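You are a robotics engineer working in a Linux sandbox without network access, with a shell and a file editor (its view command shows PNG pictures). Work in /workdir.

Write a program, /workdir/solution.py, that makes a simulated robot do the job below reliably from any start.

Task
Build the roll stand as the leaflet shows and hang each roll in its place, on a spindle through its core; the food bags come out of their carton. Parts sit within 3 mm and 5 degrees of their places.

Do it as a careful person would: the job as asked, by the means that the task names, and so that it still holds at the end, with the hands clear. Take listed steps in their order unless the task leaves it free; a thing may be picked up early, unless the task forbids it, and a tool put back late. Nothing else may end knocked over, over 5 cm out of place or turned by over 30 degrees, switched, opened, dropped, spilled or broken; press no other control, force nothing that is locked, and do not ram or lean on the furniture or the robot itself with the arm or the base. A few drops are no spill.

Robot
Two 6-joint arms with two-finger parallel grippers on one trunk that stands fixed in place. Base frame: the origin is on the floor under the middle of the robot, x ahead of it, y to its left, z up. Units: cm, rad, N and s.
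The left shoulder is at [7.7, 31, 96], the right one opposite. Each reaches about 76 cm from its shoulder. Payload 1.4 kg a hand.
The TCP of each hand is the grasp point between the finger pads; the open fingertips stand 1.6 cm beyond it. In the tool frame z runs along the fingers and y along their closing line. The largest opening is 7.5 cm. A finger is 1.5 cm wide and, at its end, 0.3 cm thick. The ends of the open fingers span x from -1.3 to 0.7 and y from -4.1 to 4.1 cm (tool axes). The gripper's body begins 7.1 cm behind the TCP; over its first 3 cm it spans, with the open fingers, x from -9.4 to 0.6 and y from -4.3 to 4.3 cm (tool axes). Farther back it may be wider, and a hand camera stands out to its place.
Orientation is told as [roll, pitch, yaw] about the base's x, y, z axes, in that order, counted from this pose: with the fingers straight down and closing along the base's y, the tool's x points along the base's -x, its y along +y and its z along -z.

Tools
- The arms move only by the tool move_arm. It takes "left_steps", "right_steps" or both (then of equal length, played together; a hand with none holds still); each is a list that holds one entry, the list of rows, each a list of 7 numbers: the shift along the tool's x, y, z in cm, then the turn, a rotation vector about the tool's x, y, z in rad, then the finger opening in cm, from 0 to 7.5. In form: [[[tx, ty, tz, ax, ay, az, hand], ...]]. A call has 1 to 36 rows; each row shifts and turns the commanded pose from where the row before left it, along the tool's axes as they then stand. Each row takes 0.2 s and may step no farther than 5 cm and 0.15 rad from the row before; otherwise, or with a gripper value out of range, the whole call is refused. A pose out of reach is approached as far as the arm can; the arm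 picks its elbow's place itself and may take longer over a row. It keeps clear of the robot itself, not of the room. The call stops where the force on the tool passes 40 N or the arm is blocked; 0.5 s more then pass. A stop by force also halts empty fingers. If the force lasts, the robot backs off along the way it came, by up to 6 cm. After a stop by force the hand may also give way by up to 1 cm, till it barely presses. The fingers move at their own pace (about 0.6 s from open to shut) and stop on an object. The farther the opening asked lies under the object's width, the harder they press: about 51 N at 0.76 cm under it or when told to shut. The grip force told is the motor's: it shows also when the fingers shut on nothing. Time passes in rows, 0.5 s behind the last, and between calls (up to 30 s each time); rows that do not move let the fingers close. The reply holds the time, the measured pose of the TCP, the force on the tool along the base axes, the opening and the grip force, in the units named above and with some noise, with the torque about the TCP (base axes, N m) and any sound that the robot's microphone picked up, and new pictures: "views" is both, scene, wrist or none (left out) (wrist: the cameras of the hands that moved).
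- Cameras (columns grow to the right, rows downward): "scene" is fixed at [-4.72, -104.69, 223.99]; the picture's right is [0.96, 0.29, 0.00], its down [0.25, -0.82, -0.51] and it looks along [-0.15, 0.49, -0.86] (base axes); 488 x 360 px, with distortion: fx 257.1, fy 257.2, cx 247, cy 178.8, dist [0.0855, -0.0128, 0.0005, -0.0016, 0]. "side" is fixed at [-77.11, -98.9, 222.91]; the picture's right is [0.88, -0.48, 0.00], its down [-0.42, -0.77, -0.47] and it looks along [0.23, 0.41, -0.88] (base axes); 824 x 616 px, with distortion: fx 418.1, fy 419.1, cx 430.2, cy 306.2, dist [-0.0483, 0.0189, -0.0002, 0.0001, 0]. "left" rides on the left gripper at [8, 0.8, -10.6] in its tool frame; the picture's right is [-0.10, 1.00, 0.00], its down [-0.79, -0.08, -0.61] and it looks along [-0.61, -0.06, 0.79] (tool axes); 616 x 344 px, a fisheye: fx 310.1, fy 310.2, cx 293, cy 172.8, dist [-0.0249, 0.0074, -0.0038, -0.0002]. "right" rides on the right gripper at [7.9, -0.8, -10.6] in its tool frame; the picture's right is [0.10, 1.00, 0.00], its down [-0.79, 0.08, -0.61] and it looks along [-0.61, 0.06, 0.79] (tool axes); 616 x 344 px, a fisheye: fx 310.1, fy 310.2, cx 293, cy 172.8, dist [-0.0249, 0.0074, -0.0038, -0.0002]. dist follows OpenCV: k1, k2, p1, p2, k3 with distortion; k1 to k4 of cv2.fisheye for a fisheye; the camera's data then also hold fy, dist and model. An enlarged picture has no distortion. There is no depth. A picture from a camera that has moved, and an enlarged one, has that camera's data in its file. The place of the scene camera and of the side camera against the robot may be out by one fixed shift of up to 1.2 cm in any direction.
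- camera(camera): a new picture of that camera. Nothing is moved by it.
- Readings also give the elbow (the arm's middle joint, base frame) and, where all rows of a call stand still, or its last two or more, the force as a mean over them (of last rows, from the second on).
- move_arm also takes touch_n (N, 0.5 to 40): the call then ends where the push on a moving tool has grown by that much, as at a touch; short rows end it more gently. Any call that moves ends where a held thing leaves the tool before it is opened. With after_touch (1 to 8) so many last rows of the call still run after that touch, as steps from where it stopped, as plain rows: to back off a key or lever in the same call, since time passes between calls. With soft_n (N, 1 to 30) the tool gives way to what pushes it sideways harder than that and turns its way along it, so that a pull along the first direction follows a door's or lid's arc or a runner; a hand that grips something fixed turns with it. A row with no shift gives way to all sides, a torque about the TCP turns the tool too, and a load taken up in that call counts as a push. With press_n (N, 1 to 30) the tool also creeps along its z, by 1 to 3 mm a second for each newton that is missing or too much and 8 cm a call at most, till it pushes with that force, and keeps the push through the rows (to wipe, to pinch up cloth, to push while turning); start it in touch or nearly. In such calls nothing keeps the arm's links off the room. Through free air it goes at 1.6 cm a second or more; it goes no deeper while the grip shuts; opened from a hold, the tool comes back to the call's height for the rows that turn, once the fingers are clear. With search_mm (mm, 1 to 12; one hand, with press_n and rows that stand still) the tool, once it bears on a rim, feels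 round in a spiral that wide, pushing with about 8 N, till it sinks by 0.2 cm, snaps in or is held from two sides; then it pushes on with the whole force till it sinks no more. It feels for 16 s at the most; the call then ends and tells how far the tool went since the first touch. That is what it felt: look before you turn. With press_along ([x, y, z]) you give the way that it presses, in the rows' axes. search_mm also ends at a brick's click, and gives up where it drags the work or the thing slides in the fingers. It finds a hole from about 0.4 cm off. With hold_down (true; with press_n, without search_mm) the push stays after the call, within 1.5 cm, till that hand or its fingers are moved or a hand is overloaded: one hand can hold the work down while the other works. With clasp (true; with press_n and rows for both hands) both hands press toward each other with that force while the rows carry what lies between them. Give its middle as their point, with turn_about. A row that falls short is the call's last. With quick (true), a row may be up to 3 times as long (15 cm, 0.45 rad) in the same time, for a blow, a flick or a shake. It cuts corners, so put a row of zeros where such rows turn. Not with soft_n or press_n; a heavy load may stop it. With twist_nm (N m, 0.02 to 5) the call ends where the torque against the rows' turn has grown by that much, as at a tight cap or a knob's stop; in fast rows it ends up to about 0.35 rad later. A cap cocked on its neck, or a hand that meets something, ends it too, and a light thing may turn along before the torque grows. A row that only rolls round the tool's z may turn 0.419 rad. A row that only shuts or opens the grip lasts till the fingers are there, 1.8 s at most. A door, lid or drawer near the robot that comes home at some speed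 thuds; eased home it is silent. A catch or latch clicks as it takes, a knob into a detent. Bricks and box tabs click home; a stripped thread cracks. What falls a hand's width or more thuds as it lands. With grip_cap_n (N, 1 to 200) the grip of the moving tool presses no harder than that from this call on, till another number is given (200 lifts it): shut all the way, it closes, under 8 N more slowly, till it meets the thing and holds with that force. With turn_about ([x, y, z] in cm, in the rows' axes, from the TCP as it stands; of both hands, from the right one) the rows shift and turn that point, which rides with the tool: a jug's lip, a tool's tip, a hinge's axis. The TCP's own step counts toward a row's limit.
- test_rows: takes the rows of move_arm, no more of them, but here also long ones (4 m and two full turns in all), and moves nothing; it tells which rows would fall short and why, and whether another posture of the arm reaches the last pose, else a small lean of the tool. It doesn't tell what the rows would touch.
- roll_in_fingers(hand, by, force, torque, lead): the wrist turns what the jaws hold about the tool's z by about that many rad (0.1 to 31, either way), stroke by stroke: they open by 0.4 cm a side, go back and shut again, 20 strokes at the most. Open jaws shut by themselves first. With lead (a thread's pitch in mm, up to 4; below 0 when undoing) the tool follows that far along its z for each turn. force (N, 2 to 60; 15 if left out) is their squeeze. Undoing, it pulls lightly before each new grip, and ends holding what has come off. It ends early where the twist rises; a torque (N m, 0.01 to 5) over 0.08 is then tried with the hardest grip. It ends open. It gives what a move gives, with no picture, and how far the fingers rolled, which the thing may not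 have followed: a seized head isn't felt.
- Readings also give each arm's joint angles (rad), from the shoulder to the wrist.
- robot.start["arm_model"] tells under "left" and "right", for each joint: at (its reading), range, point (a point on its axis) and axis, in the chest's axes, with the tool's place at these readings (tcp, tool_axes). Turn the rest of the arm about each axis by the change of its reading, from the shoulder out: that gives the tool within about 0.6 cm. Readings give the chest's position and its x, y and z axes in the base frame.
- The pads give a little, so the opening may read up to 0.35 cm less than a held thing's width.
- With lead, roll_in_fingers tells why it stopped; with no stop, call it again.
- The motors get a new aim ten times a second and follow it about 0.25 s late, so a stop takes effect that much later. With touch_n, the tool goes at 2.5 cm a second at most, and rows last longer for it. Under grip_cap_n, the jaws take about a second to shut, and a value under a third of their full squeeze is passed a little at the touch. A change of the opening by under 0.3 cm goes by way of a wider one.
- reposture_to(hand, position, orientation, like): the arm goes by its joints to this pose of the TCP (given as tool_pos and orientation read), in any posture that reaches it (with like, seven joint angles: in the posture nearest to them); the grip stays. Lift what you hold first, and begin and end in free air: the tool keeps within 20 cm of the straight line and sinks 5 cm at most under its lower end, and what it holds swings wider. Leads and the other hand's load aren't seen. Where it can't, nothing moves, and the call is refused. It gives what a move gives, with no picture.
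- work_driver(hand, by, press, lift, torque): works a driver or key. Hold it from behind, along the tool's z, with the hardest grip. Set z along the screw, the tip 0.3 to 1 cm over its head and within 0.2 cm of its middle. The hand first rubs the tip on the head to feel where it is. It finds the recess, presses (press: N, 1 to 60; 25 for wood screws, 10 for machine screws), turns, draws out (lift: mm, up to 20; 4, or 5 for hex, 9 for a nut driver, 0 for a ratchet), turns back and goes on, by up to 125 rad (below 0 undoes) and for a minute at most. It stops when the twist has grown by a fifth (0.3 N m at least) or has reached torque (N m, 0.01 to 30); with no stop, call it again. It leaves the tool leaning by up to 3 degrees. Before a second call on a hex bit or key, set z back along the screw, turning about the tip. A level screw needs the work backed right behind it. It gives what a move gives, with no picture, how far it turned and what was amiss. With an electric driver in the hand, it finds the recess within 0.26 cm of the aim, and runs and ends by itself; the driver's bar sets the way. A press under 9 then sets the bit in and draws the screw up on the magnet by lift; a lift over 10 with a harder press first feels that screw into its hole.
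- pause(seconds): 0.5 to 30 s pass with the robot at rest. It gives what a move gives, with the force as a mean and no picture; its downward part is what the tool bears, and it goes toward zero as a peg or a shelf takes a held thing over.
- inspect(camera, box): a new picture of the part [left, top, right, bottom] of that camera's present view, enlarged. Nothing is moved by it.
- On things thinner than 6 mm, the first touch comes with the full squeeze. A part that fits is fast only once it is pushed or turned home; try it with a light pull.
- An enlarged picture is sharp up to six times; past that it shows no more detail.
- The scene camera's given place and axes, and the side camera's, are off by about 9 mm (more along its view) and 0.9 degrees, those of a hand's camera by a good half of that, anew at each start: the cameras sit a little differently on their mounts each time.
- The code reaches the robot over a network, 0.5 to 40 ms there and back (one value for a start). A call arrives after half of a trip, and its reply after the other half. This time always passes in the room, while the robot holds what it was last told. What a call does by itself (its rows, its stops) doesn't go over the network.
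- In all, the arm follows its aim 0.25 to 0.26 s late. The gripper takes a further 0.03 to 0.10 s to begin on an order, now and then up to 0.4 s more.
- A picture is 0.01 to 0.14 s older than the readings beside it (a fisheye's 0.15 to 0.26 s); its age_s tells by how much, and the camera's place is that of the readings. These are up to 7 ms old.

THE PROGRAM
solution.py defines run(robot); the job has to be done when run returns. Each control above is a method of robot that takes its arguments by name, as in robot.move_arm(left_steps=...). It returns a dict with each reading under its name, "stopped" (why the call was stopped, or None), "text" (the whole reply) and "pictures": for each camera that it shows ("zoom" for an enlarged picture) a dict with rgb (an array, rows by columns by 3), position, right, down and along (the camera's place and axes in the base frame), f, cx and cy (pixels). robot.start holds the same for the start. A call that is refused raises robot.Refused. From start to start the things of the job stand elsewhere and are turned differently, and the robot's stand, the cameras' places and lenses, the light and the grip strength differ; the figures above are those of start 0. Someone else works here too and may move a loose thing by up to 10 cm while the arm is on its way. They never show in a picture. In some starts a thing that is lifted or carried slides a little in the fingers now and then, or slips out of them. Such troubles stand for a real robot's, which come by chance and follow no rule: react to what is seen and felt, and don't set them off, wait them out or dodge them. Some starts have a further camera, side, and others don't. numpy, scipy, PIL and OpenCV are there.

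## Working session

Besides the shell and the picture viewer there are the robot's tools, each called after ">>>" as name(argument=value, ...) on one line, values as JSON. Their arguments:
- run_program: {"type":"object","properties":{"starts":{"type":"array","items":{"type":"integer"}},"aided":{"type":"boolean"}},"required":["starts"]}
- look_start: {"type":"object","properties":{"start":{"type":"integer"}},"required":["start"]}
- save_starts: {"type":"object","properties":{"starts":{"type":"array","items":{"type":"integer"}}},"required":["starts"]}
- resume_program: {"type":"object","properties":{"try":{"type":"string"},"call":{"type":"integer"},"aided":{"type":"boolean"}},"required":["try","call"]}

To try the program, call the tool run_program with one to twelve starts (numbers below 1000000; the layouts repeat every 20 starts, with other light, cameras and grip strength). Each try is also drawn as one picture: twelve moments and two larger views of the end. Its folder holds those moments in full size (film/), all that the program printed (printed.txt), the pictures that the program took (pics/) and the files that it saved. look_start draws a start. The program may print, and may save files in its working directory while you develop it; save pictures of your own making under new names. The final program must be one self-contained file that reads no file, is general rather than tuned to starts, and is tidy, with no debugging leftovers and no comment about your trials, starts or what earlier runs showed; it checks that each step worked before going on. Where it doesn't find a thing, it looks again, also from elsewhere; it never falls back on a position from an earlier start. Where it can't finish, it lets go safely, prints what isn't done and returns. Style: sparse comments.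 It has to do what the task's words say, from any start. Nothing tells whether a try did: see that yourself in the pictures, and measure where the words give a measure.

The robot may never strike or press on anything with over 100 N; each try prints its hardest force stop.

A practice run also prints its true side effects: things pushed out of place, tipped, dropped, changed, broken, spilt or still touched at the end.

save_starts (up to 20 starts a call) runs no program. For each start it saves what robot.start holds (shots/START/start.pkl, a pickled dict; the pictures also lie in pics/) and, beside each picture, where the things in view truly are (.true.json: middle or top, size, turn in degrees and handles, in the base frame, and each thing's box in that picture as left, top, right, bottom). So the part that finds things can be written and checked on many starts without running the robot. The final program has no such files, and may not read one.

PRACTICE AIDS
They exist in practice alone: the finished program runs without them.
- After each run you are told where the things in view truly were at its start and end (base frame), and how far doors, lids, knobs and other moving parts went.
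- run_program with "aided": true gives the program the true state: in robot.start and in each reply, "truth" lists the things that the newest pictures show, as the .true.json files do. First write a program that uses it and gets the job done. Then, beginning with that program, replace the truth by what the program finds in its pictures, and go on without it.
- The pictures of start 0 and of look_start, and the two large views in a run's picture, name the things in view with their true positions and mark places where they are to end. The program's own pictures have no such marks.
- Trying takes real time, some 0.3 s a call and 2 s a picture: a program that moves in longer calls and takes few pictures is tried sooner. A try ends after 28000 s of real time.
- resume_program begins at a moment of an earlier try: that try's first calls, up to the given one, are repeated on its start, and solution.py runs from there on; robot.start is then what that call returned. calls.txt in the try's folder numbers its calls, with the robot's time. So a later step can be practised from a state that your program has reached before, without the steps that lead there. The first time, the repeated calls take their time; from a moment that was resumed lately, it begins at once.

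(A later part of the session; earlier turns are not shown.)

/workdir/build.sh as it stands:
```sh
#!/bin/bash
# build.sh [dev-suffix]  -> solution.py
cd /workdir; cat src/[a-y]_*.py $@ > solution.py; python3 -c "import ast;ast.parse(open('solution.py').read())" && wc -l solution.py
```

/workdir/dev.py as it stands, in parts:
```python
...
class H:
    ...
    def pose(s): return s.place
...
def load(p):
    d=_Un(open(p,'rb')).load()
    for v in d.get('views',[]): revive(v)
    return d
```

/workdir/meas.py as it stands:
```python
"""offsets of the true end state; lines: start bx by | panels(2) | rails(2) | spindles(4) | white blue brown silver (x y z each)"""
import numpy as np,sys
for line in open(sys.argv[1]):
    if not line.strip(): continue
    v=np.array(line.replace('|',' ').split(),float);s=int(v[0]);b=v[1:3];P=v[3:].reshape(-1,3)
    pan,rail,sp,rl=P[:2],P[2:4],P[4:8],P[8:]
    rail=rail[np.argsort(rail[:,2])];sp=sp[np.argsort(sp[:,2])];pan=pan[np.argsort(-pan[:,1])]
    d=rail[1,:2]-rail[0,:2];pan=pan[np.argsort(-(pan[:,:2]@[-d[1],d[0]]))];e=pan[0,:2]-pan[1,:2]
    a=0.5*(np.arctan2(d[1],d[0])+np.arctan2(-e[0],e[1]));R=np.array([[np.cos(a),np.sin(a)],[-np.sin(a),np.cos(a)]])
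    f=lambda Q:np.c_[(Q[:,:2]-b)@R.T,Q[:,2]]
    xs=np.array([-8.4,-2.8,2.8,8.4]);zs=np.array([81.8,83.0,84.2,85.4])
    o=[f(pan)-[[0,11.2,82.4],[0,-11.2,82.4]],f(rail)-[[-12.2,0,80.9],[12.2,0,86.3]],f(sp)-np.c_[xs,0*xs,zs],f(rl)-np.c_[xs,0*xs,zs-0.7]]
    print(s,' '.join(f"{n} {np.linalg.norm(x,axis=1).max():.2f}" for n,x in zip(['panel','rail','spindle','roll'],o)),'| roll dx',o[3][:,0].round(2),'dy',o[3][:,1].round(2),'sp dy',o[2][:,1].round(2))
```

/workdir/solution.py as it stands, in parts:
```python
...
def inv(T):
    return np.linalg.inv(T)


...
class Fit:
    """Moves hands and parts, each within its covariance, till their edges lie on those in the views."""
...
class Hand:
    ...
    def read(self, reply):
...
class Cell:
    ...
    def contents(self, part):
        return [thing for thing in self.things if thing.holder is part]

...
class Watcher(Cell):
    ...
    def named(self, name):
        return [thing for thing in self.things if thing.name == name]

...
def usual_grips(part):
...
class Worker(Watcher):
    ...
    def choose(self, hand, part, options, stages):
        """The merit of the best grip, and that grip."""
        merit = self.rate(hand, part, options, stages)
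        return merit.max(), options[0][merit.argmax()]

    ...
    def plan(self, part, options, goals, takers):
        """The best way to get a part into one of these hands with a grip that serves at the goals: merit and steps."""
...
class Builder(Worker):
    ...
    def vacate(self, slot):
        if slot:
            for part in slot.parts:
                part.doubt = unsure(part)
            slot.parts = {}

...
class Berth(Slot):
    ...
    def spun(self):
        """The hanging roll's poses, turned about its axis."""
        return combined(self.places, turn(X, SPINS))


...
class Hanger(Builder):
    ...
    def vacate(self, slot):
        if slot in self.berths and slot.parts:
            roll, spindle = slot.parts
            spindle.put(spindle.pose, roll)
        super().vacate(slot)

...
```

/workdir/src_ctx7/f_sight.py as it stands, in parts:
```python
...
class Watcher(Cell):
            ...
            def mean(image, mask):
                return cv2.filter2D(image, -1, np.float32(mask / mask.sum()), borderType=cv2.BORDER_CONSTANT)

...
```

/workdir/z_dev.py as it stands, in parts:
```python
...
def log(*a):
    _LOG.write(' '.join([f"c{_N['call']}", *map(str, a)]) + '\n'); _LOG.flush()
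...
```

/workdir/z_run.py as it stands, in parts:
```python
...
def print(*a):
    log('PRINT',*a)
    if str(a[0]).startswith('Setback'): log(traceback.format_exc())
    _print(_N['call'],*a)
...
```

View /workdir/runs/034_start315/film.png

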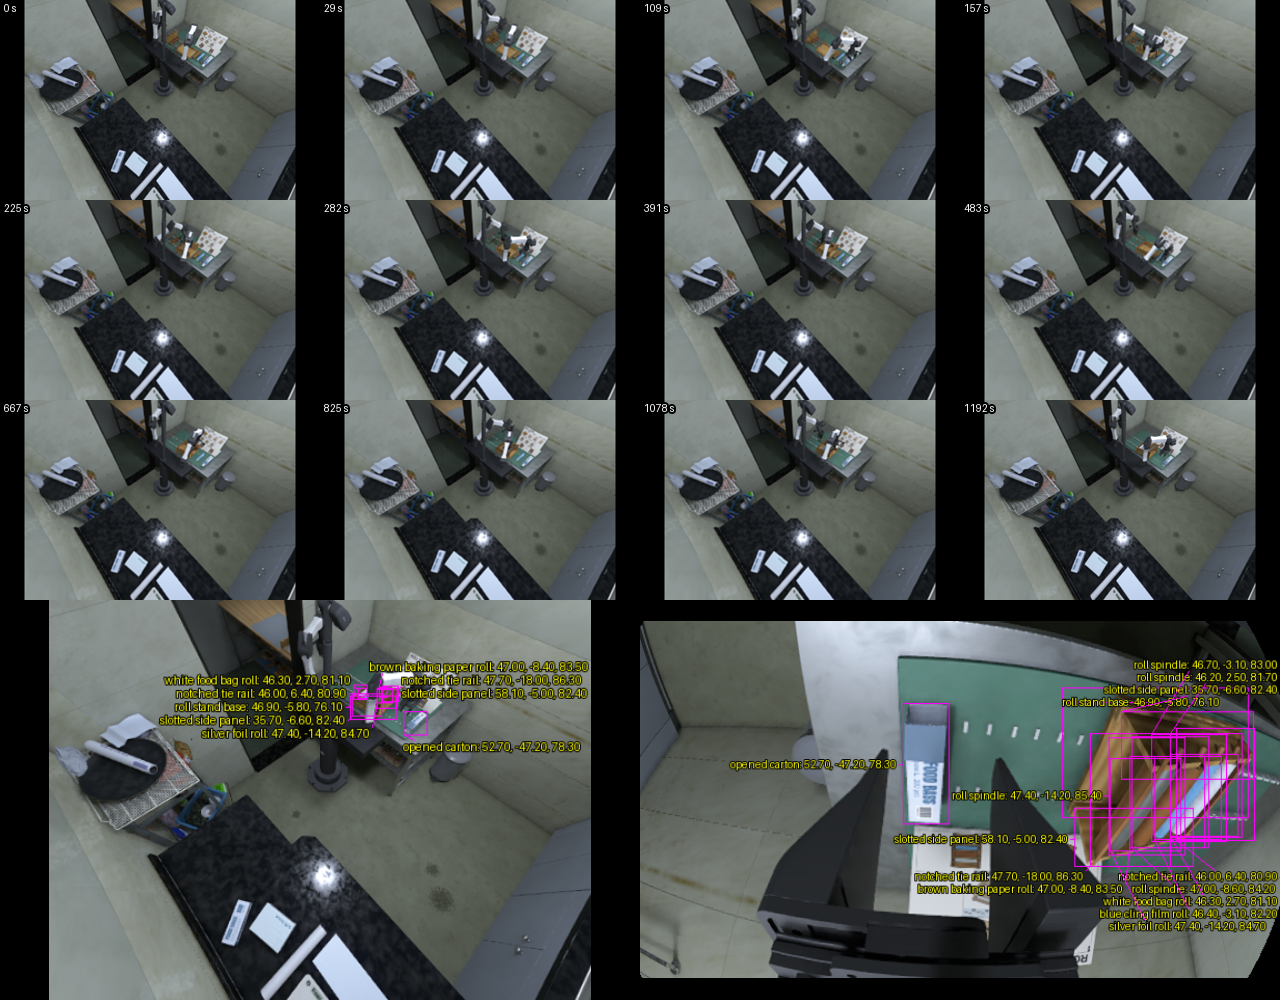

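View /workdir/runs/034_start320/film.png

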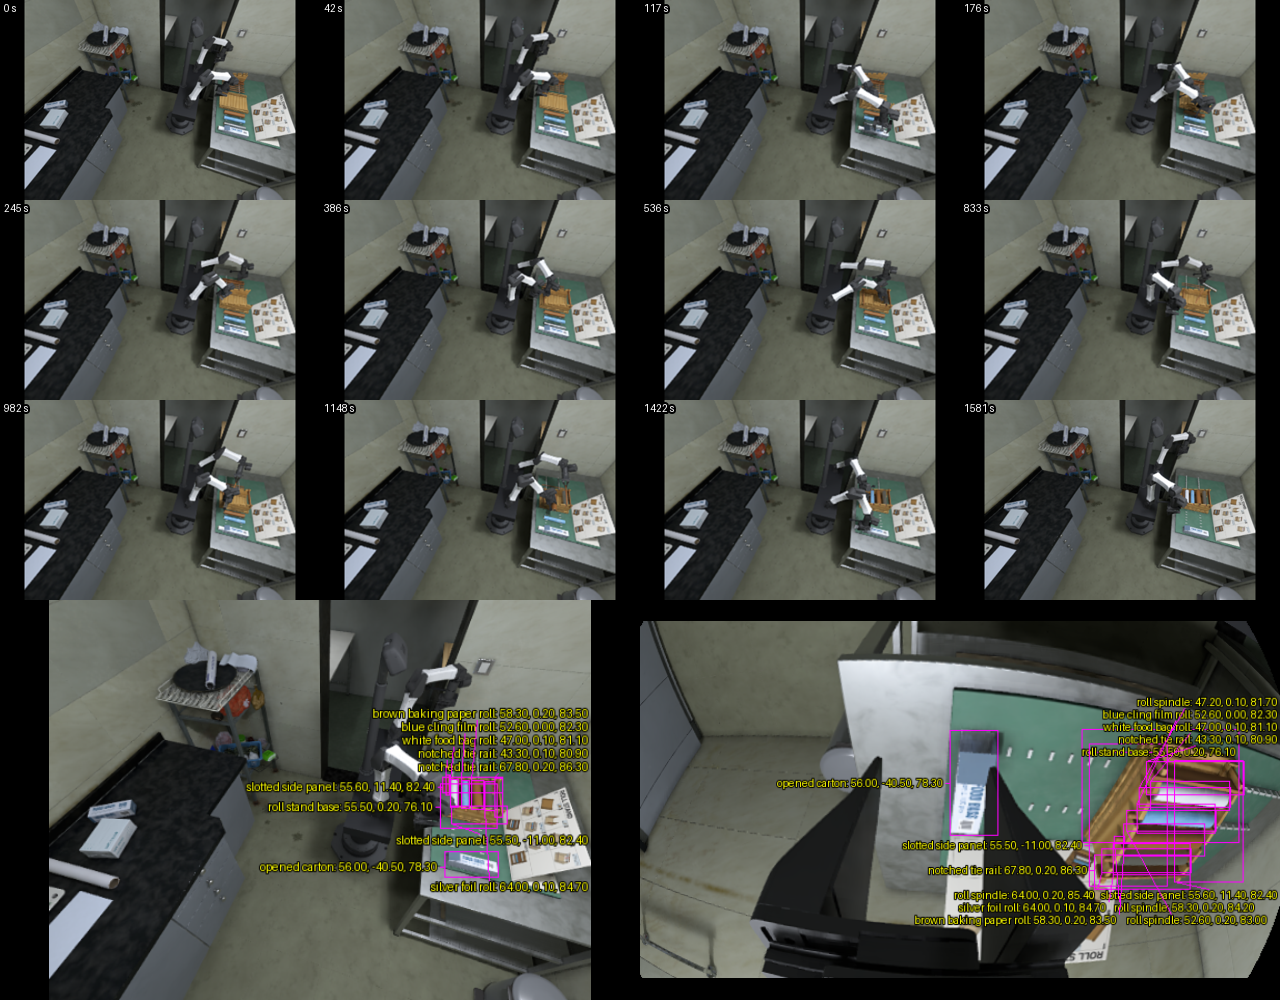

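```bash
cd /workdir && python3 meas.py r031.txt | sed 's/.*| roll dx.*dy \(\[[^]]*\]\) sp dy/\1 sp/' ; cat ends.py; python3 ends.py 028 029 2>&1 | cut -c1-220 | head -40; sed -n 128,228p src/i_rolls.py
```

```text
[-0.06  0.01 -0.01 -0.24] sp [ 0.04  0.01 -0.01  0.06]
[-0.03 -0.04 -0.05 -0.06] sp [ 0.07 -0.14  0.05 -0.07]
[ 0.08 -0.15 -0.05  0.03] sp [-0.03 -0.04 -0.06  0.03]
[0.04 0.12 0.09 0.16] sp [ 0.14  0.12  0.09 -0.04]
[-0.07 -0.09 -0.21 -0.04] sp [0.04 0.01 0.08 0.06]
[-0.09 -0.2  -0.    0.09] sp [ 0.01  0.1   0.1  -0.01]
[ 0.04  0.01 -0.11 -0.13] sp [0.04 0.01 0.09 0.07]
[-0.02 -0.14  0.04  0.02] sp [0.08 0.06 0.04 0.12]
[-0.07  0.1   0.09 -0.13] sp [0.03 0.11 0.09 0.17]
[ 0.09 -0.17 -0.03 -0.09] sp [0.09 0.03 0.17 0.01]
[ 0.1 -0.1  0.1 -0.2] sp [0. 0. 0. 0.]
[ 0.04 -0.09  0.08 -0.05] sp [-0.06  0.01 -0.02  0.05]
from dev import *
import glob,sys
A=[]
for r in sorted(glob.glob(sys.argv[1])):
    fs=sorted(glob.glob(r+'/step*.pkl'))
    if not fs or 'is built' not in open(r+'/printed.txt').read(): print(r,'-');continue
    try: d=load(fs[-1])
    except Exception as e: print(r,'err');continue
    c=d['cell'];T=d['truth'].get('end') or d['truth'].get('now')
    if not T: continue
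    pan=[t for t in T if 'panel' in t['name']];b=[t for t in T if 'stand base' in t['name']]
    if not b: continue
    b=b[0];sp=sorted([t for t in T if 'spindle' in t['name']],key=lambda t:-t['centre'][2]);rl=sorted([t for t in T if 'rail' in t['name']],key=lambda t:-t['centre'][2])
    yaw=np.radians(b['yaw']);h=heading(c.base.pose);yaw=h+(yaw-h+np.pi/4)%(np.pi/2)-np.pi/4
    if len(rl)==2: dd=np.array(rl[0]['centre'])-rl[1]['centre'];yaw=0.5*(yaw+np.arctan2(dd[1],dd[0]))
    B=inv(flat_pose(*b['centre'][:2],BOARD_Z,yaw));s=''
    for be in c.berths:
        if not be.parts: continue
        for p in be.parts:
            e=(inv(c.base.pose)@p.pose)[:3,3]
            t=[apply(B,t['centre']) for t in T if (p.name in t['name'] and 'carton' not in t['name'])]
            t=[v for v in t if np.linalg.norm(v-e)<2]
            if t: s+=f" {p.name[:2]} {t[0][1]:5.2f}/{e[1]:5.2f}";A.append((p.name=='spindle',t[0][1],e[1]))
    s+=' pan '+' '.join(f"{apply(B,t['centre'])[0]:.2f}" for t in pan)+' rail '+' '.join(f"{apply(B,t['centre'])[1]:.2f}" for t in rl)
    print(r[5:],s)
A=np.array(A)
for k in (0,1):
    a=A[A[:,0]==k];print(['roll','spindle'][k],len(a),'true rms',a[:,1].std().round(3),'mean',a[:,1].mean().round(3),'est rms',a[:,2].std().round(3),'err rms',(a[:,1]-a[:,2]).std().round(3),'err mean',(a[:,1]-a[:,2]).mean().round(3),'max',abs(a[:,1]).max().round(2))
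Traceback (most recent call last):
  File "/workdir/ends.py", line 28, in <module>
    a=A[A[:,0]==k];print(['roll','spindle'][k],len(a),'true rms',a[:,1].std().round(3),'mean',a[:,1].mean().round(3),'est rms',a[:,2].std().round(3),'err rms',(a[:,1]-a[:,2]).std().round(3),'err mean',(a[:,1]-a[:,2]).mea
        ~^^^^^
IndexError: too many indices for array: array is 1-dimensional, but 2 were indexed
    def thread(self, roll, spindle):
        start = ROLL_HALF + SPINDLE_HALF + 3.0
        self.forward(roll)
        self.forward(spindle)
        axis, stop = self.line_up(roll, inv(spindle.place), start)
        for attempt in range(4):
            self.show(self.left, self.carrying(self.left, roll.pose @ axis @ shift(8 - start)))
            fit = self.recheck(self.hands, {roll: unsure(roll), spindle: unsure(spindle)})
            if not fit:
                self.review(roll, spindle)
            elif (attempt > 1 or fit.support([spindle])[0] > 45) and self.aim(roll, spindle, axis @ shift(-start)):
                return self.run_in(roll, spindle, axis, stop)
        raise Trouble(f"the {roll.name} roll or its spindle has shifted in the fingers")

    def centre(self, roll, spindle):
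        """Takes the spindle by the end that stands out, with a slimmer grip, and pushes it on."""
        axis, stop = self.line_up(roll, END_GRIP, abs(self.rest(spindle, roll)) + 3)
        x = self.rest(spindle, roll)
        spindle.put(along(-CORE_PLAY * Z) @ roll.pose @ shift(x) @ axis, roll)
        self.take(self.left, spindle, END_GRIP)
        return self.run_in(roll, spindle, axis, stop)

    def hanging(self, hand, place, x, z):
        """The tool pose that brings the held roll this far along and above its place in the base's axes."""
        return self.carrying(hand, self.base.pose @ place @ shift(x, 0, z))

    def observe(self, hand, place, eyes):
        """Takes the other hand's camera to a new point from which it sees an end of the roll that is being hung."""
        observer = self.other(hand)
        spots = [grid((6, 10, 12, 13), (-1, 1), (2.3, 4)), grid((10.5, 12.2, 13), (-0.6, 0.6), 1.0)]
        coming = hand.ghost(self.hanging(hand, place, 0, 0)) + [Part("", hand.held.shape, place, self.base)]
        self.watch(observer, [apply(self.base.pose @ place, np.column_stack(spot)) for spot in spots], span=(18, 28),
                   steep=0.6, across=self.base.pose[:3, 1], unlike=eyes, avoid=coming)
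        eyes.append(observer.camera.pose)

    def gauge(self, hand, spindle, place, eyes):
        """Whether the spindle lies in its slots, and how far it is off their middle; 0 if no view tells that."""
        for again in (True, True, False):
            doubts = {hand.held: 0.3 * unsure(hand.held), spindle: IN_PLACE, self.base: 4 * SEEN}
            fit = self.examine([hand, self.other(hand)], doubts)
            gauged = bool(fit) and fit.doubt(spindle)[0, 0] < 0.1 ** 2
            if gauged or not again:
                break
            self.observe(hand, place, eyes)
        ends = apply(inv(self.base.pose @ raised(place, CORE_PLAY)) @ spindle.pose, BEARINGS)
        return bool(fit) and np.abs(ends[:, 1:]).max() < 0.55, gauged * ends[:, 0].mean()

    def lodge(self, hand, spindle, place, clear):
        """Lowers the roll till its spindle lies in the slots. A spindle that is off centre is lifted and set anew."""
        roll, eyes = hand.held, []
        self.observe(hand, place, eyes)
        self.rest(spindle, roll)
        doubts = {roll: unsure(roll), spindle: IN_CORE, self.base: NUDGED}
        self.align(hand, raised(place, clear + 1.2), 0.4, doubts)
        for attempt in range(6):
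            if attempt == 3:
                self.observe(hand, place, eyes)
            off = self.rest(spindle, roll)
            x = np.clip(-off, -0.45, 0.45)
            if offset(self.base.pose @ place, roll.pose)[2] > clear:
                self.settle(hand, self.hanging(hand, place, x, clear + 0.6), 0.15, way=-0.5 * Z)
            else:
                self.settle(hand, self.hanging(hand, place, x, 2 * CORE_PLAY + 0.7), 0.1, 3, way=-0.4 * Z)
            self.slide(hand, self.hanging(hand, place, x, CORE_PLAY), pace=0.5, free=False)
            off += offset(self.base.pose @ place, roll.pose)[0]
            spindle.put(self.base.pose @ place @ shift(off, 0, CORE_PLAY), self.base)
            seated, off = self.gauge(hand, spindle, place, eyes)
            if seated and abs(off) < 0.11 + 0.02 * attempt:
                return True
            if seated:
                self.slide(hand, self.hanging(hand, place, np.clip(off, -0.45, 0.45), CORE_PLAY), pace=0.4, free=False)
            self.rest(spindle, roll)
            self.slide(hand, raised(hand.pose, CORE_PLAY + 0.9 if seated else clear + 0.5), pace=0.6, free=False)
            if not seated:
                self.align(hand, raised(place, clear + 1.2), 0.3, doubts)
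        return False

    def hang(self, hand, berth):
        """Lays the spindle in its slots, then centres the roll on it."""
        roll, observer = hand.held, self.other(hand)
        spindle, = self.contents(roll)
        ease = self.ease(hand, roll, self.base.pose @ berth.spun(), inv(roll.place))
        side, spin = divmod(np.argmax(2 * ease - 0.5 * np.tile(abs(SPINS), 2)), len(SPINS))
        place, clear = berth.places[side], 2 * CORE_PLAY + berth.depth
        self.reframe(roll, roll.pose @ turn(X, -SPINS[spin]))
        self.go(hand, self.hanging(hand, place, 0, clear + 2.5))
        if not self.lodge(hand, spindle, place, clear):
            self.slide(hand, raised(hand.pose, clear + 1))
            raise Trouble(f"the spindle of the {berth.label} does not settle in its slots")
        for attempt in range(4):
            self.settle(hand, self.hanging(hand, place, 0, 0.3), 0.07, 2, way=-0.4 * Z)
            self.examine([hand, observer], {roll: 0.1 * unsure(roll), self.base: 2 * SEEN})
            if abs(offset(self.base.pose @ place, roll.pose)[0]) < 0.08 + 0.02 * attempt:
                break
        self.let_go(hand, self.base)
        roll.place = place @ shift(offset(place, roll.place)[0])
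        berth.parts = {roll: place, spindle: raised(place, CORE_PLAY)}
        self.audit(berth, [observer, hand])

    def in_carton(self, part):
        """Whether a part reaches into the carton."""
```

```bash
cd /workdir && grep -n "ROLL_HALF\|ROLLS =\|class Rod" src/b_shapes.py; sed -n '/^class Rod/,/^def /p' src/b_shapes.py | head -50; sed -n '/^ROLLS/,+6p' src/b_shapes.py; sed -n '/def audit/,/def align/p' src/h_job.py | head -60
```

```text
11:SPINDLE_HALF, SPINDLE_R, ROLL_HALF, CORE_R = 13.1, 0.6, 9.94, 1.3
83:class Rod(Shape):
112:        super().__init__(ROLL_HALF, radius, colour)
113:        self.rims = np.vstack([self.rims, rings([(-ROLL_HALF, CORE_R), (ROLL_HALF, CORE_R)], 24)])
192:ROLLS = {"silver": Roll(1.75, GREY), "brown": Roll(2.15, BROWN), "blue": Roll(1.8, BLUE), "white": Roll(2.0, GREY)}
class Rod(Shape):
    """A roll or a spindle: round about x, its outline depends on the eye."""

    def __init__(self, half, radius, colour, taper=0.0):
        self.half, self.radius, self.taper = half, radius, taper
        ends = [(side * half, radius - 0.45 * taper) for side in (-1, 1)]
        body = np.unique(rings(ends + [(taper - half, radius), (half - taper, radius)]), axis=0)
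        super().__init__([(body, colour)], marked=False)
        self.skin = rings([(x, radius) for x in np.linspace(-half, half, 15)], 8)
        self.rims = rings(ends, 20 if taper else 32)

    def marks(self, eye):
        """Marks on the flanks, which lie closer toward a tapered tip, and on the rims."""
        xs = np.linspace(-1, 1, int(self.half * 3 / min(1.0, self.radius))) * (self.half - self.taper - 0.3)
        if self.taper:
            xs = np.r_[xs, np.outer((-1, 1), self.half - np.arange(0.05, 1.5, 0.08)).ravel()]
        cone = np.maximum(abs(xs) - self.half + self.taper, 0)
        radius, slope = self.radius - 0.45 * cone, -0.45 * np.sign(xs) * (cone > 0)
        aside = np.arccos(np.clip((radius + slope * (eye[0] - xs)) / np.hypot(eye[1], eye[2]), -1, 1))
        around = np.arctan2(eye[2], eye[1]) + np.r_[-aside, aside]
        out = np.c_[0 * around, np.cos(around), np.sin(around)]
        xs, radius, slope = (np.tile(a, 2)[:, None] for a in (xs, radius, slope))
        return np.vstack([xs * X + radius * out, self.rims]), unit(np.vstack([X + slope * out, np.cross(X, self.rims)]))


class Roll(Rod):
    """Its ends show the card of the core, and the hole in it."""

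    def __init__(self, radius, colour):
        super().__init__(ROLL_HALF, radius, colour)
        self.rims = np.vstack([self.rims, rings([(-ROLL_HALF, CORE_R), (ROLL_HALF, CORE_R)], 24)])

    def cast(self, eye, rays):
        index, far, colour, normal = super().cast(eye, rays)
        hit = eye + rays[index] * np.minimum(far, 999)[:, None]
        end = np.where(np.hypot(hit[:, 1], hit[:, 2]) < CORE_R, HOLE, CARD)
        return index, far, np.where(abs(normal[:, 0]) > 0.9, end, colour), normal


def panel_top(x):
ROLLS = {"silver": Roll(1.75, GREY), "brown": Roll(2.15, BROWN), "blue": Roll(1.8, BLUE), "white": Roll(2.0, GREY)}
CHOCKS = plain(GREY, *[box(x - 1, x + 1, -0.25, 0.25, 0, 0.5) + (0, CRADLES[name] + side * ROLLS[name].radius, 0)
                       for name in ("brown", "blue", "silver") for x in (-7, 7) for side in (-1, 1)])
CARTON = Shape([(box(-10.75, 10.25, -2.7, 2.7, 0, 5.2), GREY),
                (slab([(-10.75, 5.2), (-6.4, 7.2), (-6.37, 7.13), (-10.6, 5.2)], 2.7), BLUE)])
BOARD = Shape([(box(-17.5, 38.5, -45, 45, -1.2, 0), GREEN)], spacing=1.2)
LEAFLET = plain(GREY, slab([(18.6, 0), (38, 0), (38, 26.5)], 21) + (0, -22, 0))
    def audit(self, slot, hands, leeway=1.0):
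        """Looks whether a slot's parts sit in their places. If they do not, the slot is to be filled anew."""
        doubts, eyes, shown = {**dict.fromkeys(slot.parts, IN_PLACE), self.base: NUDGED}, [], False
        for hand in hands + hands[:1] + [None]:
            if self.examine(hands, doubts):
                shown, worst = True, max(misfit(*item) for item in slot.parts.items())
                if worst < leeway + 0.15 * slot.redone:
                    for part, place in slot.parts.items():
                        part.place = place @ shift(offset(place, part.place)[0] * (part.shape is not RAIL))
                        part.doubt = None
                    return
            if hand:
                self.shift_view(hand, slot, eyes)
        slot.redone += 1
        for part in list(slot.parts) * (not shown):
            self.forget(part)
        self.vacate(slot)
        raise Trouble(f"the {slot.label} does not sit in its place")

    def align(self, hand, place, within, doubts):
```

```bash
cd /workdir && python3 ends.py 'runs/02[689]_*' 2>&1 | cut -c1-200 | head -40; grep -n "def misfit" -A10 src/h_job.py; sed -n '/def examine/,/^    def [a-z]/p' src/h_job.py | head -40; ls runs/034_start315/pics | wc -l
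```

```text
026_start15  si -0.06/ 0.02 sp -0.06/-0.06 br  0.02/ 0.01 sp  0.02/ 0.07 bl -0.00/ 0.04 sp  0.10/ 0.08 wh -0.03/-0.04 sp -0.03/ 0.01 pan -0.15 -0.06 rail -0.02 0.03
026_start27  si  0.03/ 0.04 sp  0.13/ 0.12 br  0.04/ 0.08 sp -0.06/-0.02 bl  0.16/ 0.18 sp -0.14/-0.18 wh -0.13/ 0.06 sp -0.12/-0.06 pan -0.06 -0.04 rail 0.05 -0.04
026_start66  si -0.00/ 0.02 sp  0.10/ 0.06 br -0.00/-0.05 sp  0.10/ 0.07 bl  0.00/ 0.00 sp  0.20/ 0.13 wh  0.00/ 0.00 sp  0.00/ 0.01 pan -0.10 0.00 rail 0.10 0.10
026_start70  si  0.02/ 0.02 sp  0.12/ 0.12 br  0.01/ 0.11 sp -0.09/-0.06 bl  0.09/ 0.14 sp  0.09/ 0.06 wh  0.08/ 0.04 sp  0.08/ 0.04 pan -0.02 -0.08 rail 0.02 0.07
026_start73  si -0.02/-0.08 sp  0.18/ 0.13 br -0.01/ 0.03 sp  0.09/ 0.07 bl -0.09/-0.03 sp  0.11/ 0.09 wh  0.02/ 0.14 sp  0.02/-0.01 pan -0.07 -0.03 rail 0.04 -0.03
026_start78  si  0.06/-0.01 sp -0.05/-0.10 br  0.04/-0.02 sp  0.05/-0.04 bl  0.05/ 0.11 sp  0.05/ 0.04 wh  0.05/-0.01 sp  0.04/ 0.04 pan -0.01 0.11 rail 0.05 0.04
028_start114  si  0.07/ 0.06 sp  0.07/ 0.04 br -0.01/ 0.13 sp -0.01/ 0.08 bl -0.09/ 0.02 sp  0.01/-0.00 wh  0.03/-0.02 sp  0.03/ 0.03 pan -0.06 0.06 rail 0.09 0.01
028_start120  si  0.08/ 0.03 sp  0.08/ 0.02 br -0.01/ 0.02 sp -0.01/-0.01 bl  0.11/ 0.16 sp  0.01/-0.02 wh -0.08/-0.02 sp  0.02/ 0.05 pan -0.08 0.08 rail 0.07 0.02
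028_start122  si -0.05/ 0.03 sp -0.05/-0.00 br -0.05/ 0.07 sp  0.05/ 0.11 bl -0.15/-0.01 sp -0.15/-0.09 wh -0.16/-0.12 sp -0.06/ 0.05 pan -0.01 0.01 rail -0.04 -0.06
028_start126  si -0.20/-0.13 sp  0.10/ 0.04 br  0.10/ 0.06 sp  0.00/-0.01 bl  0.10/ 0.18 sp  0.00/-0.02 wh -0.10/-0.04 sp  0.10/ 0.11 pan -0.10 0.10 rail 0.00 0.00
runs/028_start127 -
028_start129  si -0.13/-0.10 sp  0.17/ 0.12 br -0.11/ 0.01 sp -0.01/ 0.04 bl -0.09/-0.01 sp -0.09/-0.07 wh -0.06/-0.03 sp  0.03/ 0.04 pan -0.05 -0.05 rail 0.05 -0.05
028_start130  si  0.12/ 0.09 sp  0.02/-0.02 br -0.09/-0.00 sp  0.01/-0.03 bl -0.01/ 0.06 sp  0.09/ 0.02 wh -0.02/-0.05 sp  0.08/ 0.02 pan 0.08 0.02 rail 0.03 0.08
028_start133  si -0.04/-0.10 sp  0.16/ 0.06 br -0.11/-0.05 sp  0.09/ 0.01 bl  0.02/ 0.04 sp  0.02/-0.05 wh -0.06/-0.08 sp  0.04/ 0.02 pan -0.05 -0.05 rail 0.11 -0.01
028_start134  si -0.06/-0.07 sp  0.04/ 0.03 br -0.12/-0.17 sp -0.02/-0.01 bl -0.09/ 0.02 sp  0.02/-0.00 wh  0.04/ 0.00 sp -0.15/-0.11 pan -0.13 -0.07 rail 0.06 -0.07
028_start135  si -0.08/-0.01 sp  0.02/ 0.05 br  0.01/-0.00 sp  0.02/ 0.04 bl  0.00/ 0.04 sp -0.10/-0.07 wh  0.09/ 0.01 sp  0.09/ 0.04 pan -0.02 -0.08 rail 0.05 0.05
028_start137  si  0.02/ 0.04 sp  0.02/ 0.02 br  0.01/ 0.05 sp  0.11/ 0.05 bl -0.01/ 0.03 sp -0.01/-0.01 wh  0.08/ 0.02 sp  0.08/ 0.04 pan -0.02 0.02 rail 0.02 0.07
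028_start138  si  0.04/-0.03 sp  0.04/-0.03 br  0.15/ 0.12 sp  0.05/ 0.01 bl -0.25/-0.06 sp -0.05/-0.05 wh  0.07/ 0.10 sp -0.03/-0.02 pan -0.08 -0.01 rail 0.03 -0.03
029_start127  si  0.03/ 0.05 sp  0.13/ 0.09 br -0.06/ 0.00 sp  0.04/-0.00 bl -0.14/-0.03 sp -0.04/ 0.02 wh  0.08/ 0.11 sp -0.02/-0.02 pan 0.04 -0.14 rail 0.05 -0.04
029_start129  si  0.07/ 0.06 sp  0.07/ 0.02 br -0.01/-0.05 sp  0.09/ 0.13 bl -0.09/ 0.02 sp  0.01/-0.01 wh  0.03/ 0.03 sp  0.03/ 0.01 pan -0.05 0.05 rail 0.05 -0.05
029_start133  si  0.01/-0.01 sp  0.01/ 0.01 br -0.03/ 0.02 sp  0.07/ 0.13 bl  0.04/ 0.13 sp  0.14/ 0.10 wh  0.09/ 0.08 sp -0.00/ 0.03 pan -0.08 -0.12 rail -0.06 0.07
029_start141  si -0.02/ 0.03 sp -0.02/-0.05 br  0.06/ 0.02 sp -0.04/-0.01 bl -0.05/ 0.01 sp -0.06/ 0.01 wh -0.07/-0.03 sp  0.03/ 0.03 pan -0.03 -0.07 rail -0.01 0.02
029_start142  si -0.18/-0.15 sp  0.02/ 0.04 br  0.03/-0.00 sp  0.13/ 0.11 bl -0.15/-0.05 sp  0.05/ 0.10 wh -0.03/-0.04 sp -0.13/ 0.00 pan 0.03 0.06 rail 0.01 -0.11
029_start145  si -0.00/ 0.04 sp -0.00/ 0.03 br  0.10/ 0.12 sp  0.00/-0.01 bl -0.00/ 0.00 sp  0.10/ 0.10 wh -0.01/-0.01 sp -0.00/ 0.05 pan -0.10 0.00 rail -0.06 -0.04
029_start146  si  0.00/-0.04 sp  0.10/ 0.09 br  0.00/ 0.07 sp  0.00/-0.02 bl -0.10/-0.04 sp  0.00/ 0.00 wh  0.00/ 0.04 sp  0.00/ 0.08 pan -0.20 -0.10 rail 0.00 0.00
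029_start148  si -0.13/-0.12 sp  0.07/ 0.05 br -0.01/ 0.10 sp  0.09/ 0.10 bl -0.09/ 0.03 sp  0.01/ 0.02 wh -0.17/-0.02 sp -0.16/-0.01 pan -0.06 0.16 rail -0.01 -0.09
029_start151  si  0.06/ 0.09 sp -0.04/-0.04 br -0.01/ 0.04 sp  0.09/ 0.10 bl -0.09/-0.02 sp  0.00/ 0.04 wh -0.07/ 0.01 sp  0.03/ 0.09 pan -0.16 -0.04 rail -0.02 -0.09
029_start155  si -0.10/-0.03 sp  0.00/ 0.09 br -0.09/ 0.01 sp  0.01/ 0.07 bl  0.12/ 0.06 sp  0.02/ 0.03 wh  0.02/ 0.05 sp  0.01/ 0.13 pan -0.10 -0.11 rail -0.06 -0.11
029_start156  si  0.02/ 0.15 sp  0.02/ 0.06 br -0.09/ 0.06 sp -0.09/-0.00 bl -0.01/ 0.06 sp -0.01/ 0.04 wh  0.08/ 0.07 sp  0.08/ 0.07 pan -0.02 -0.08 rail -0.08 -0.03
029_start159  si  0.00/ 0.07 sp  0.10/ 0.05 br  0.10/ 0.12 sp  0.00/ 0.03 bl  0.00/ 0.08 sp  0.10/ 0.09 wh  0.00/-0.05 sp  0.10/ 0.06 pan 0.00 -0.10 rail 0.00 0.00
roll 116 true rms 0.078 mean -0.014 est rms 0.067 err rms 0.06 err mean -0.033 max 0.25
spindle 116 true rms 0.071 mean 0.026 est rms 0.057 err rms 0.047 err mean -0.003 max 0.2
45:def misfit(part, place):
46-    """How far a part of the stand is from its place, along itself or at its ends across; 1 is what is allowed."""
47-    ends = apply(inv(place) @ part.place, BEARINGS)
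48-    lengthwise, across = LEEWAY[part.name]
49-    return max(abs(ends[:, 0].mean()) / lengthwise, abs(ends[:, 1:]).max() / across)
50-
51-
52-class Builder(Worker):
53-    """Puts the stand together."""
54-
55-    def __init__(self, robot):
436
```

```bash
cd /workdir && head -3 runs/034_start320/calls.txt | cut -c1-200; grep -n -i "stop\|thud" runs/034_start320/calls.txt | cut -c1-200 | head -20; grep -n -i "stop\|thud" runs/034_start315/calls.txt | cut -c1-200 | head; ls runs/034_start320/pics | grep png | awk -F_ '{printf "%s%s ", $1, substr($2,1,1)}' | fold -w 200 | head -20; cat mont.py; sed -n 1,44p src/h_job.py
```

```text
1 2.5 s move_arm
2 7.8 s move_arm
3 10.9 s move_arm
000l 000r 000s 000s 001l 001r 005l 006z 007z 012l 015l 020l 025r 026z 028z 032r 035r 039r 043r 048l 063l 063r 066l 066r 070l 070r 074l 074r 077l 077r 081l 081r 084l 084r 088l 088r 093l 106l 106r 109l 
109r 113l 113r 115l 115r 119l 119r 124l 137l 137r 153l 153r 156l 156r 160l 160r 162l 162r 167l 167r 171l 186l 186r 189l 189r 193l 193r 195l 195r 199l 199r 204r 215l 227l 227r 231l 231r 232z 234l 234r 
235z 248l 248r 250z 253l 253r 254z 256l 256r 257z 263l 263r 264z 273l 273r 274z 283l 283r 284z 290l 290r 291z 295l 295r 296z 297z 300l 300r 301z 302z 304l 304r 305z 306z 307z 309l 309r 310z 311z 314l 
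320l 334l 334r 345l 345r 346l 346r 348l 348r 350l 350r 353l 353r 355l 355r 357l 369l 371l 373l 378l 381l 390l 392l 394l 408l 412r 413l 415l 420l 434l 434r 449l 461l 461r 469l 469r 470z 473l 473r 474z 
487l 487r 503l 503r 504z 511l 511r 512z 518l 518r 519z 525l 525r 526z 532l 532r 534z 538l 538r 539z 544r 554l 565l 565r 570l 570r 571z 584l 584r 585z 592l 592r 593z 600l 600r 601z 605l 605r 606z 610r 
620l 629l 629r 633l 633r 634z 638l 638r 639z 651l 651r 652z 654l 654r 655z 660l 660r 661z 666l 666r 667z 674l 674r 675z 679l 679r 680z 684r 692l 692r 701r 710l 710r 715l 726l 726r 730l 730r 731z 745l 
745r 746z 747z 752l 752r 753z 754z 760l 760r 761z 762z 767l 767r 768z 769z 773l 773r 774z 775l 775r 776z 777l 777r 778z 779l 779r 780z 781z 782l 782r 783z 784l 784r 785l 785r 786l 786r 787l 787r import sys,cv2,numpy as np
def mont(paths,cols,out,scale=1.0,labels=None):
    ims=[cv2.imread(p) if isinstance(p,str) else p for p in paths]
    ims=[cv2.resize(i,None,fx=scale,fy=scale,interpolation=cv2.INTER_CUBIC if scale>1 else cv2.INTER_AREA) for i in ims]
    h=max(i.shape[0] for i in ims);w=max(i.shape[1] for i in ims)
    rows=(len(ims)+cols-1)//cols
    M=np.zeros((rows*h,cols*w,3),np.uint8)
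    for k,i in enumerate(ims):
        r,c=divmod(k,cols);M[r*h:r*h+i.shape[0],c*w:c*w+i.shape[1]]=i
        lab=labels[k] if labels else (paths[k].split('/')[-1] if isinstance(paths[k],str) else str(k))
        cv2.putText(M,lab,(c*w+4,r*h+14),cv2.FONT_HERSHEY_SIMPLEX,0.45,(0,255,255),1)
    cv2.imwrite(out,M)
if __name__=='__main__':
    mont(sys.argv[4:],int(sys.argv[2]),sys.argv[1],float(sys.argv[3]))


# ---------------------------------------------------------------- the stand

class Slot:
    """A place in the stand, with the poses in the base's axes in which a part fills it, and the parts now in it."""

    def __init__(self, label, name, places):
        self.label, self.name, self.places = label, name, places
        self.parts, self.redone = {}, 0


class Seat(Slot):
    """The part's ends, at the lever from its middle, meet the joint at the entry's height; it is clear at the depth."""

    def __init__(self, label, name, places, lever, entry, depth):
        super().__init__(label, name, places)
        self.lever, self.entry, self.depth = lever, entry, depth

    def tilted(self, first, second, x=0.0, first_y=0.0, second_y=0.0):
        """Poses beside the seated one, from the heights and sideways shifts of the part's -x end and +x end."""
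        return (shift(x, (first_y + second_y) / 2, (first + second) / 2)
                @ turn(Z, (second_y - first_y) / (2 * self.lever)) @ turn(Y, (first - second) / (2 * self.lever)))

    def way_in(self):
        """One end feels its way in with a sideways sweep, then the other."""
        t = np.linspace(0, 1, 121)
        first = self.entry + np.interp(t, (0, 0.15, 0.5, 0.7), (0.45, -0.4, -0.55, -0.7))
        second = self.entry + np.interp(t, (0, 0.15, 0.5, 0.7, 1), (1.5, 0.65, 0.5, -0.4, -0.6))
        early, late = (np.interp(t, (a, a + 0.05, a + 0.15, a + 0.35), (0, 1, 1, 0)) for a in (0.13, 0.65))
        sweep = 0.4 * np.sin(2 * np.pi * t / 0.15)
        if self.name == "panel":
            x = np.interp(t, (0.4, 0.55, 1), (0.45, -0.15, 0))
        else:
            x = 0.35 * (early + 0.5 * late) * np.sin(2 * np.pi * t / 0.1)
        return self.tilted(first, second, x, early * sweep, (early + late) * sweep)


ACROSS = turn(Z, [np.pi / 2, -np.pi / 2])
BEARINGS = [(-GROOVE_Y, 0, 0), (GROOVE_Y, 0, 0)]
IN_PLACE = spread(0.35, 0.15, 0.25, 0.4, 0.8, 0.7)
LEEWAY = {"panel": (0.35, 0.4), "rail": (0.35, 0.4), "spindle": (0.19, 0.55), **dict.fromkeys(ROLLS, (0.19, 0.8))}
```

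```bash
cd /workdir && P=runs/034_start320/pics; python3 mont.py v/a.png 3 0.72 $P/284_zoom.png $P/290_left.png $P/291_zoom.png $P/295_left.png $P/296_zoom.png $P/297_zoom.png $P/300_left.png $P/305_zoom.png $P/309_right.png $P/334_right.png $P/345_right.png $P/355_right.png
```

```text
(no output)
```

View /workdir/v/a.png

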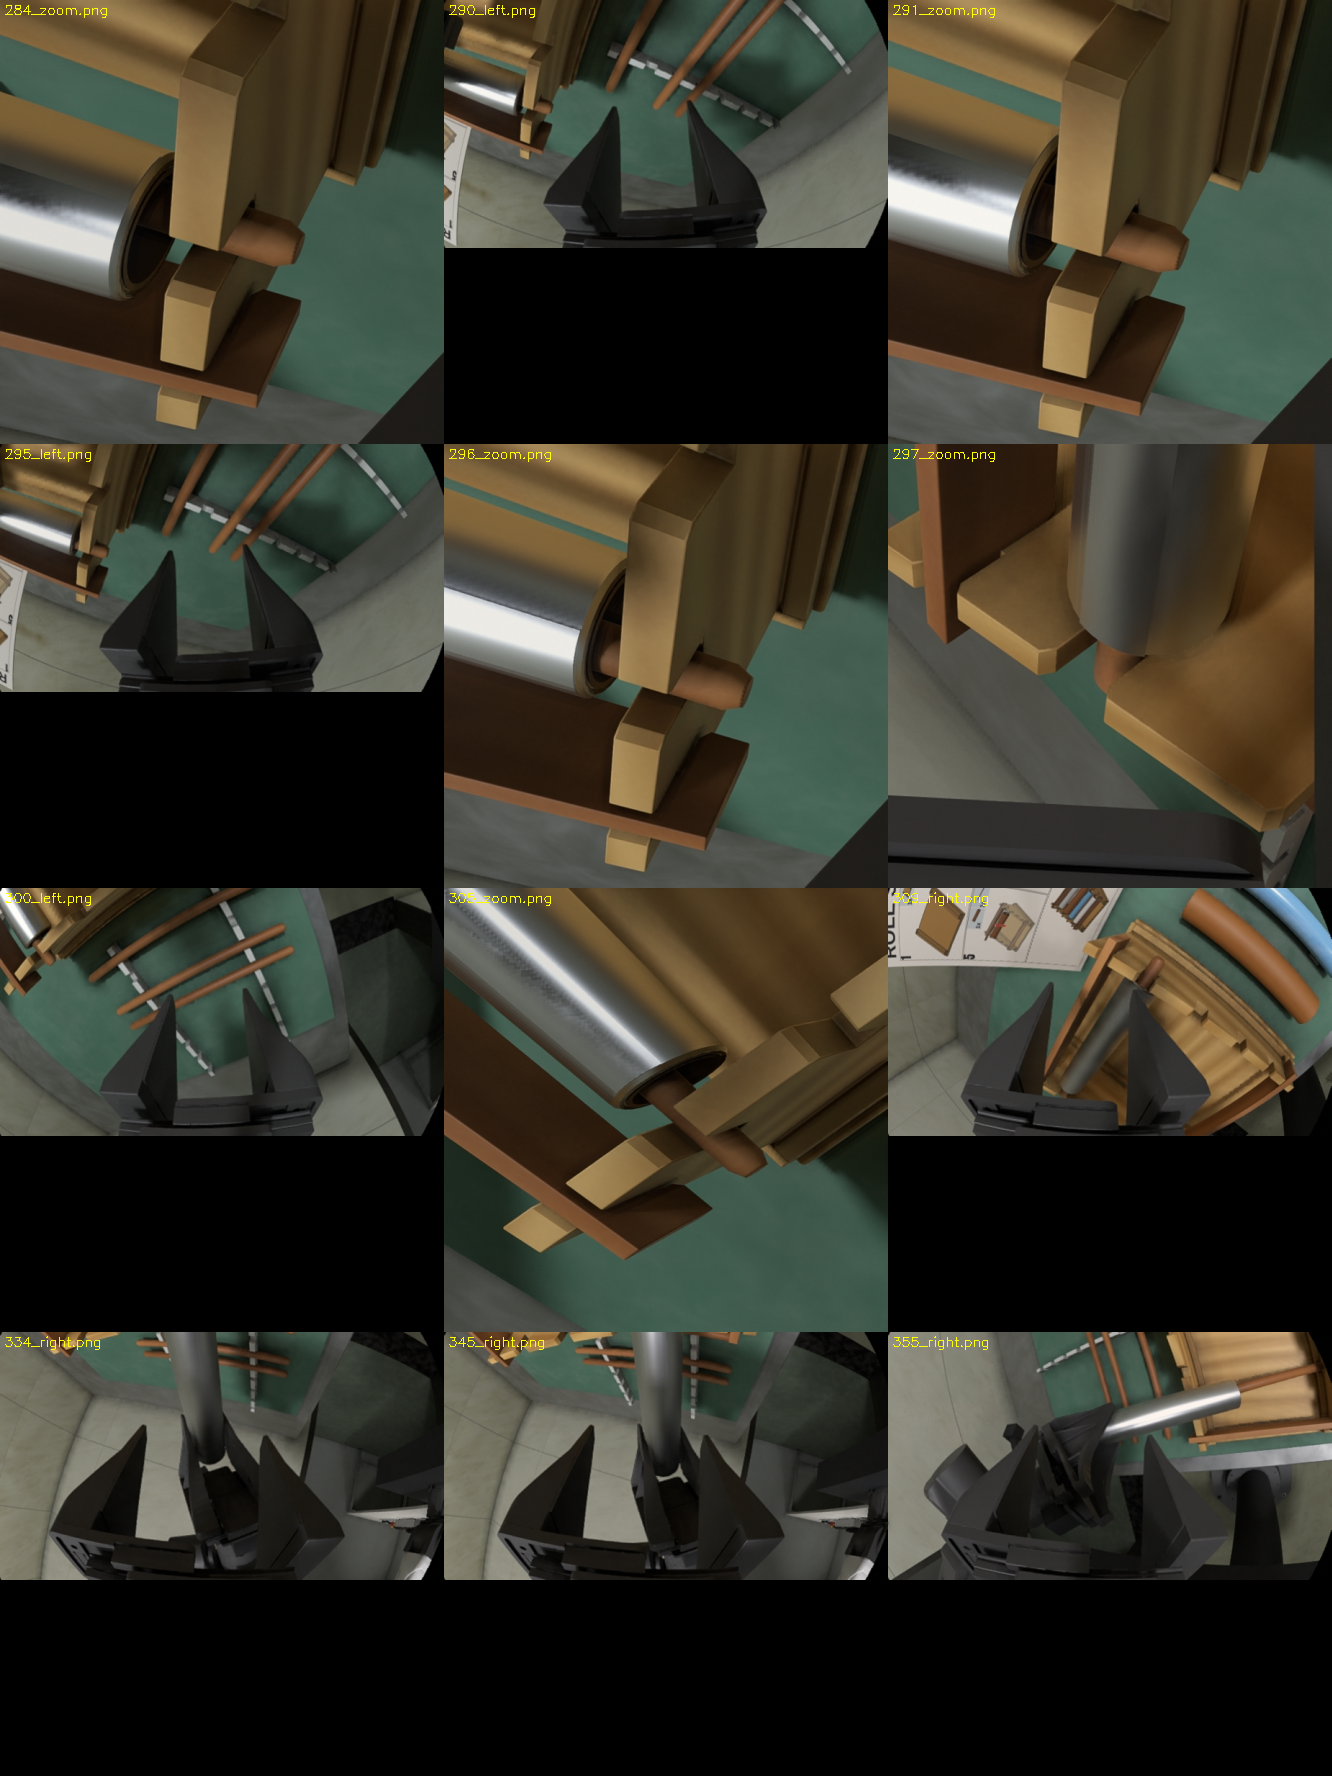

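```bash
cd /workdir && cat > t_len.py <<'E'
from dev import *
import glob,re,sys
out={}
for r in sorted(glob.glob('runs/029_start*')):
    L=open(r+'/log.txt').read().splitlines();last={};n=None
    for l in L:
        m=re.match(r'c\d+\s+fit(\d+) ',l)
        if m: n=int(m[1])
        m=re.match(r'c\d+\s+EXAM True \d (\w+) \S+ sd \S+$',l)
        if m: last[m[1]]=n
    for name in ('blue','brown'):
        if name not in last: continue
        d=load(f'{r}/fit{last[name]:03d}.pkl');Fit(d['views'],d['parts'],d['wanted'],d['doubts'])
        p=[p for p in d['parts'] if p.name==name][0];b=[p for p in d['parts'] if p.name=='base'][0]
        out.setdefault(name,[]).append((inv(b.pose)@p.pose)[1,3])
for k,v in out.items(): print(k,np.round(v,2),np.mean(v).round(3))
E
cat > t_re.py <<'E'
from dev import *
import glob
for r in ('028_start120','028_start137','029_start133','029_start155','029_start159','028_start138'):
    for f in sorted(glob.glob(f'runs/{r}/step*.pkl')):
        c=load(f)['cell'];full=[b for b in c.berths if b.parts]
        if not full or c.right.held or c.left.held: continue
        b=full[-1];c.vacate(b);roll,=c.named(b.name);t=time.time()
        direct=c.choose(c.right,roll,usual_grips(roll),[roll.pose[None],c.base.pose@b.spun()])[0]
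        m,steps=c.plan(roll,usual_grips(roll),[c.base.pose@b.spun()],[c.right])
        print(r,b.name,len(c.contents(roll)),'direct %.2f plan %.2f'%(direct,m),[h.name for h,_,_ in steps or []],'%.0fs'%(time.time()-t),flush=True)
        break
E
./build.sh z_dev.py z_run.py; (timeout 200 python3 t_re.py > a.out 2>&1 &); timeout 200 python3 t_len.py; sleep 3; cat a.out; cp sol_034.py solution.py
```

```text
2917 solution.py
Traceback (most recent call last):
  File "/workdir/t_re.py", line 8, in <module>
    direct=c.choose(c.right,roll,usual_grips(roll),[roll.pose[None],c.base.pose@b.spun()])[0]
           ~~~~~~~~^^^^^^^^^^^^^^^^^^^^^^^^^^^^^^^^^^^^^^^^^^^^^^^^^^^^^^^^^^^^^^^^^^^^^^^
  File "/workdir/src/g_skills.py", line 150, in choose
    merit = self.rate(hand, part, options, stages)
  File "/workdir/src/g_skills.py", line 135, in rate
    hope = np.where(room / 0.14 > self.least_ease, 2 * np.minimum(room / 0.14, 1) - cost, -np.inf)
                                  ^^^^^^^^^^^^^^^
AttributeError: 'Job' object has no attribute 'least_ease'
Traceback (most recent call last):
  File "/workdir/t_len.py", line 13, in <module>
    d=load(f'{r}/fit{last[name]:03d}.pkl');Fit(d['views'],d['parts'],d['wanted'],d['doubts'])
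  File "/workdir/dev.py", line 50, in load
    d=_Un(open(p,'rb')).load()
          ~~~~^^^^^^^^
FileNotFoundError: [Errno 2] No such file or directory: 'runs/029_start127/fit093.pkl'
```

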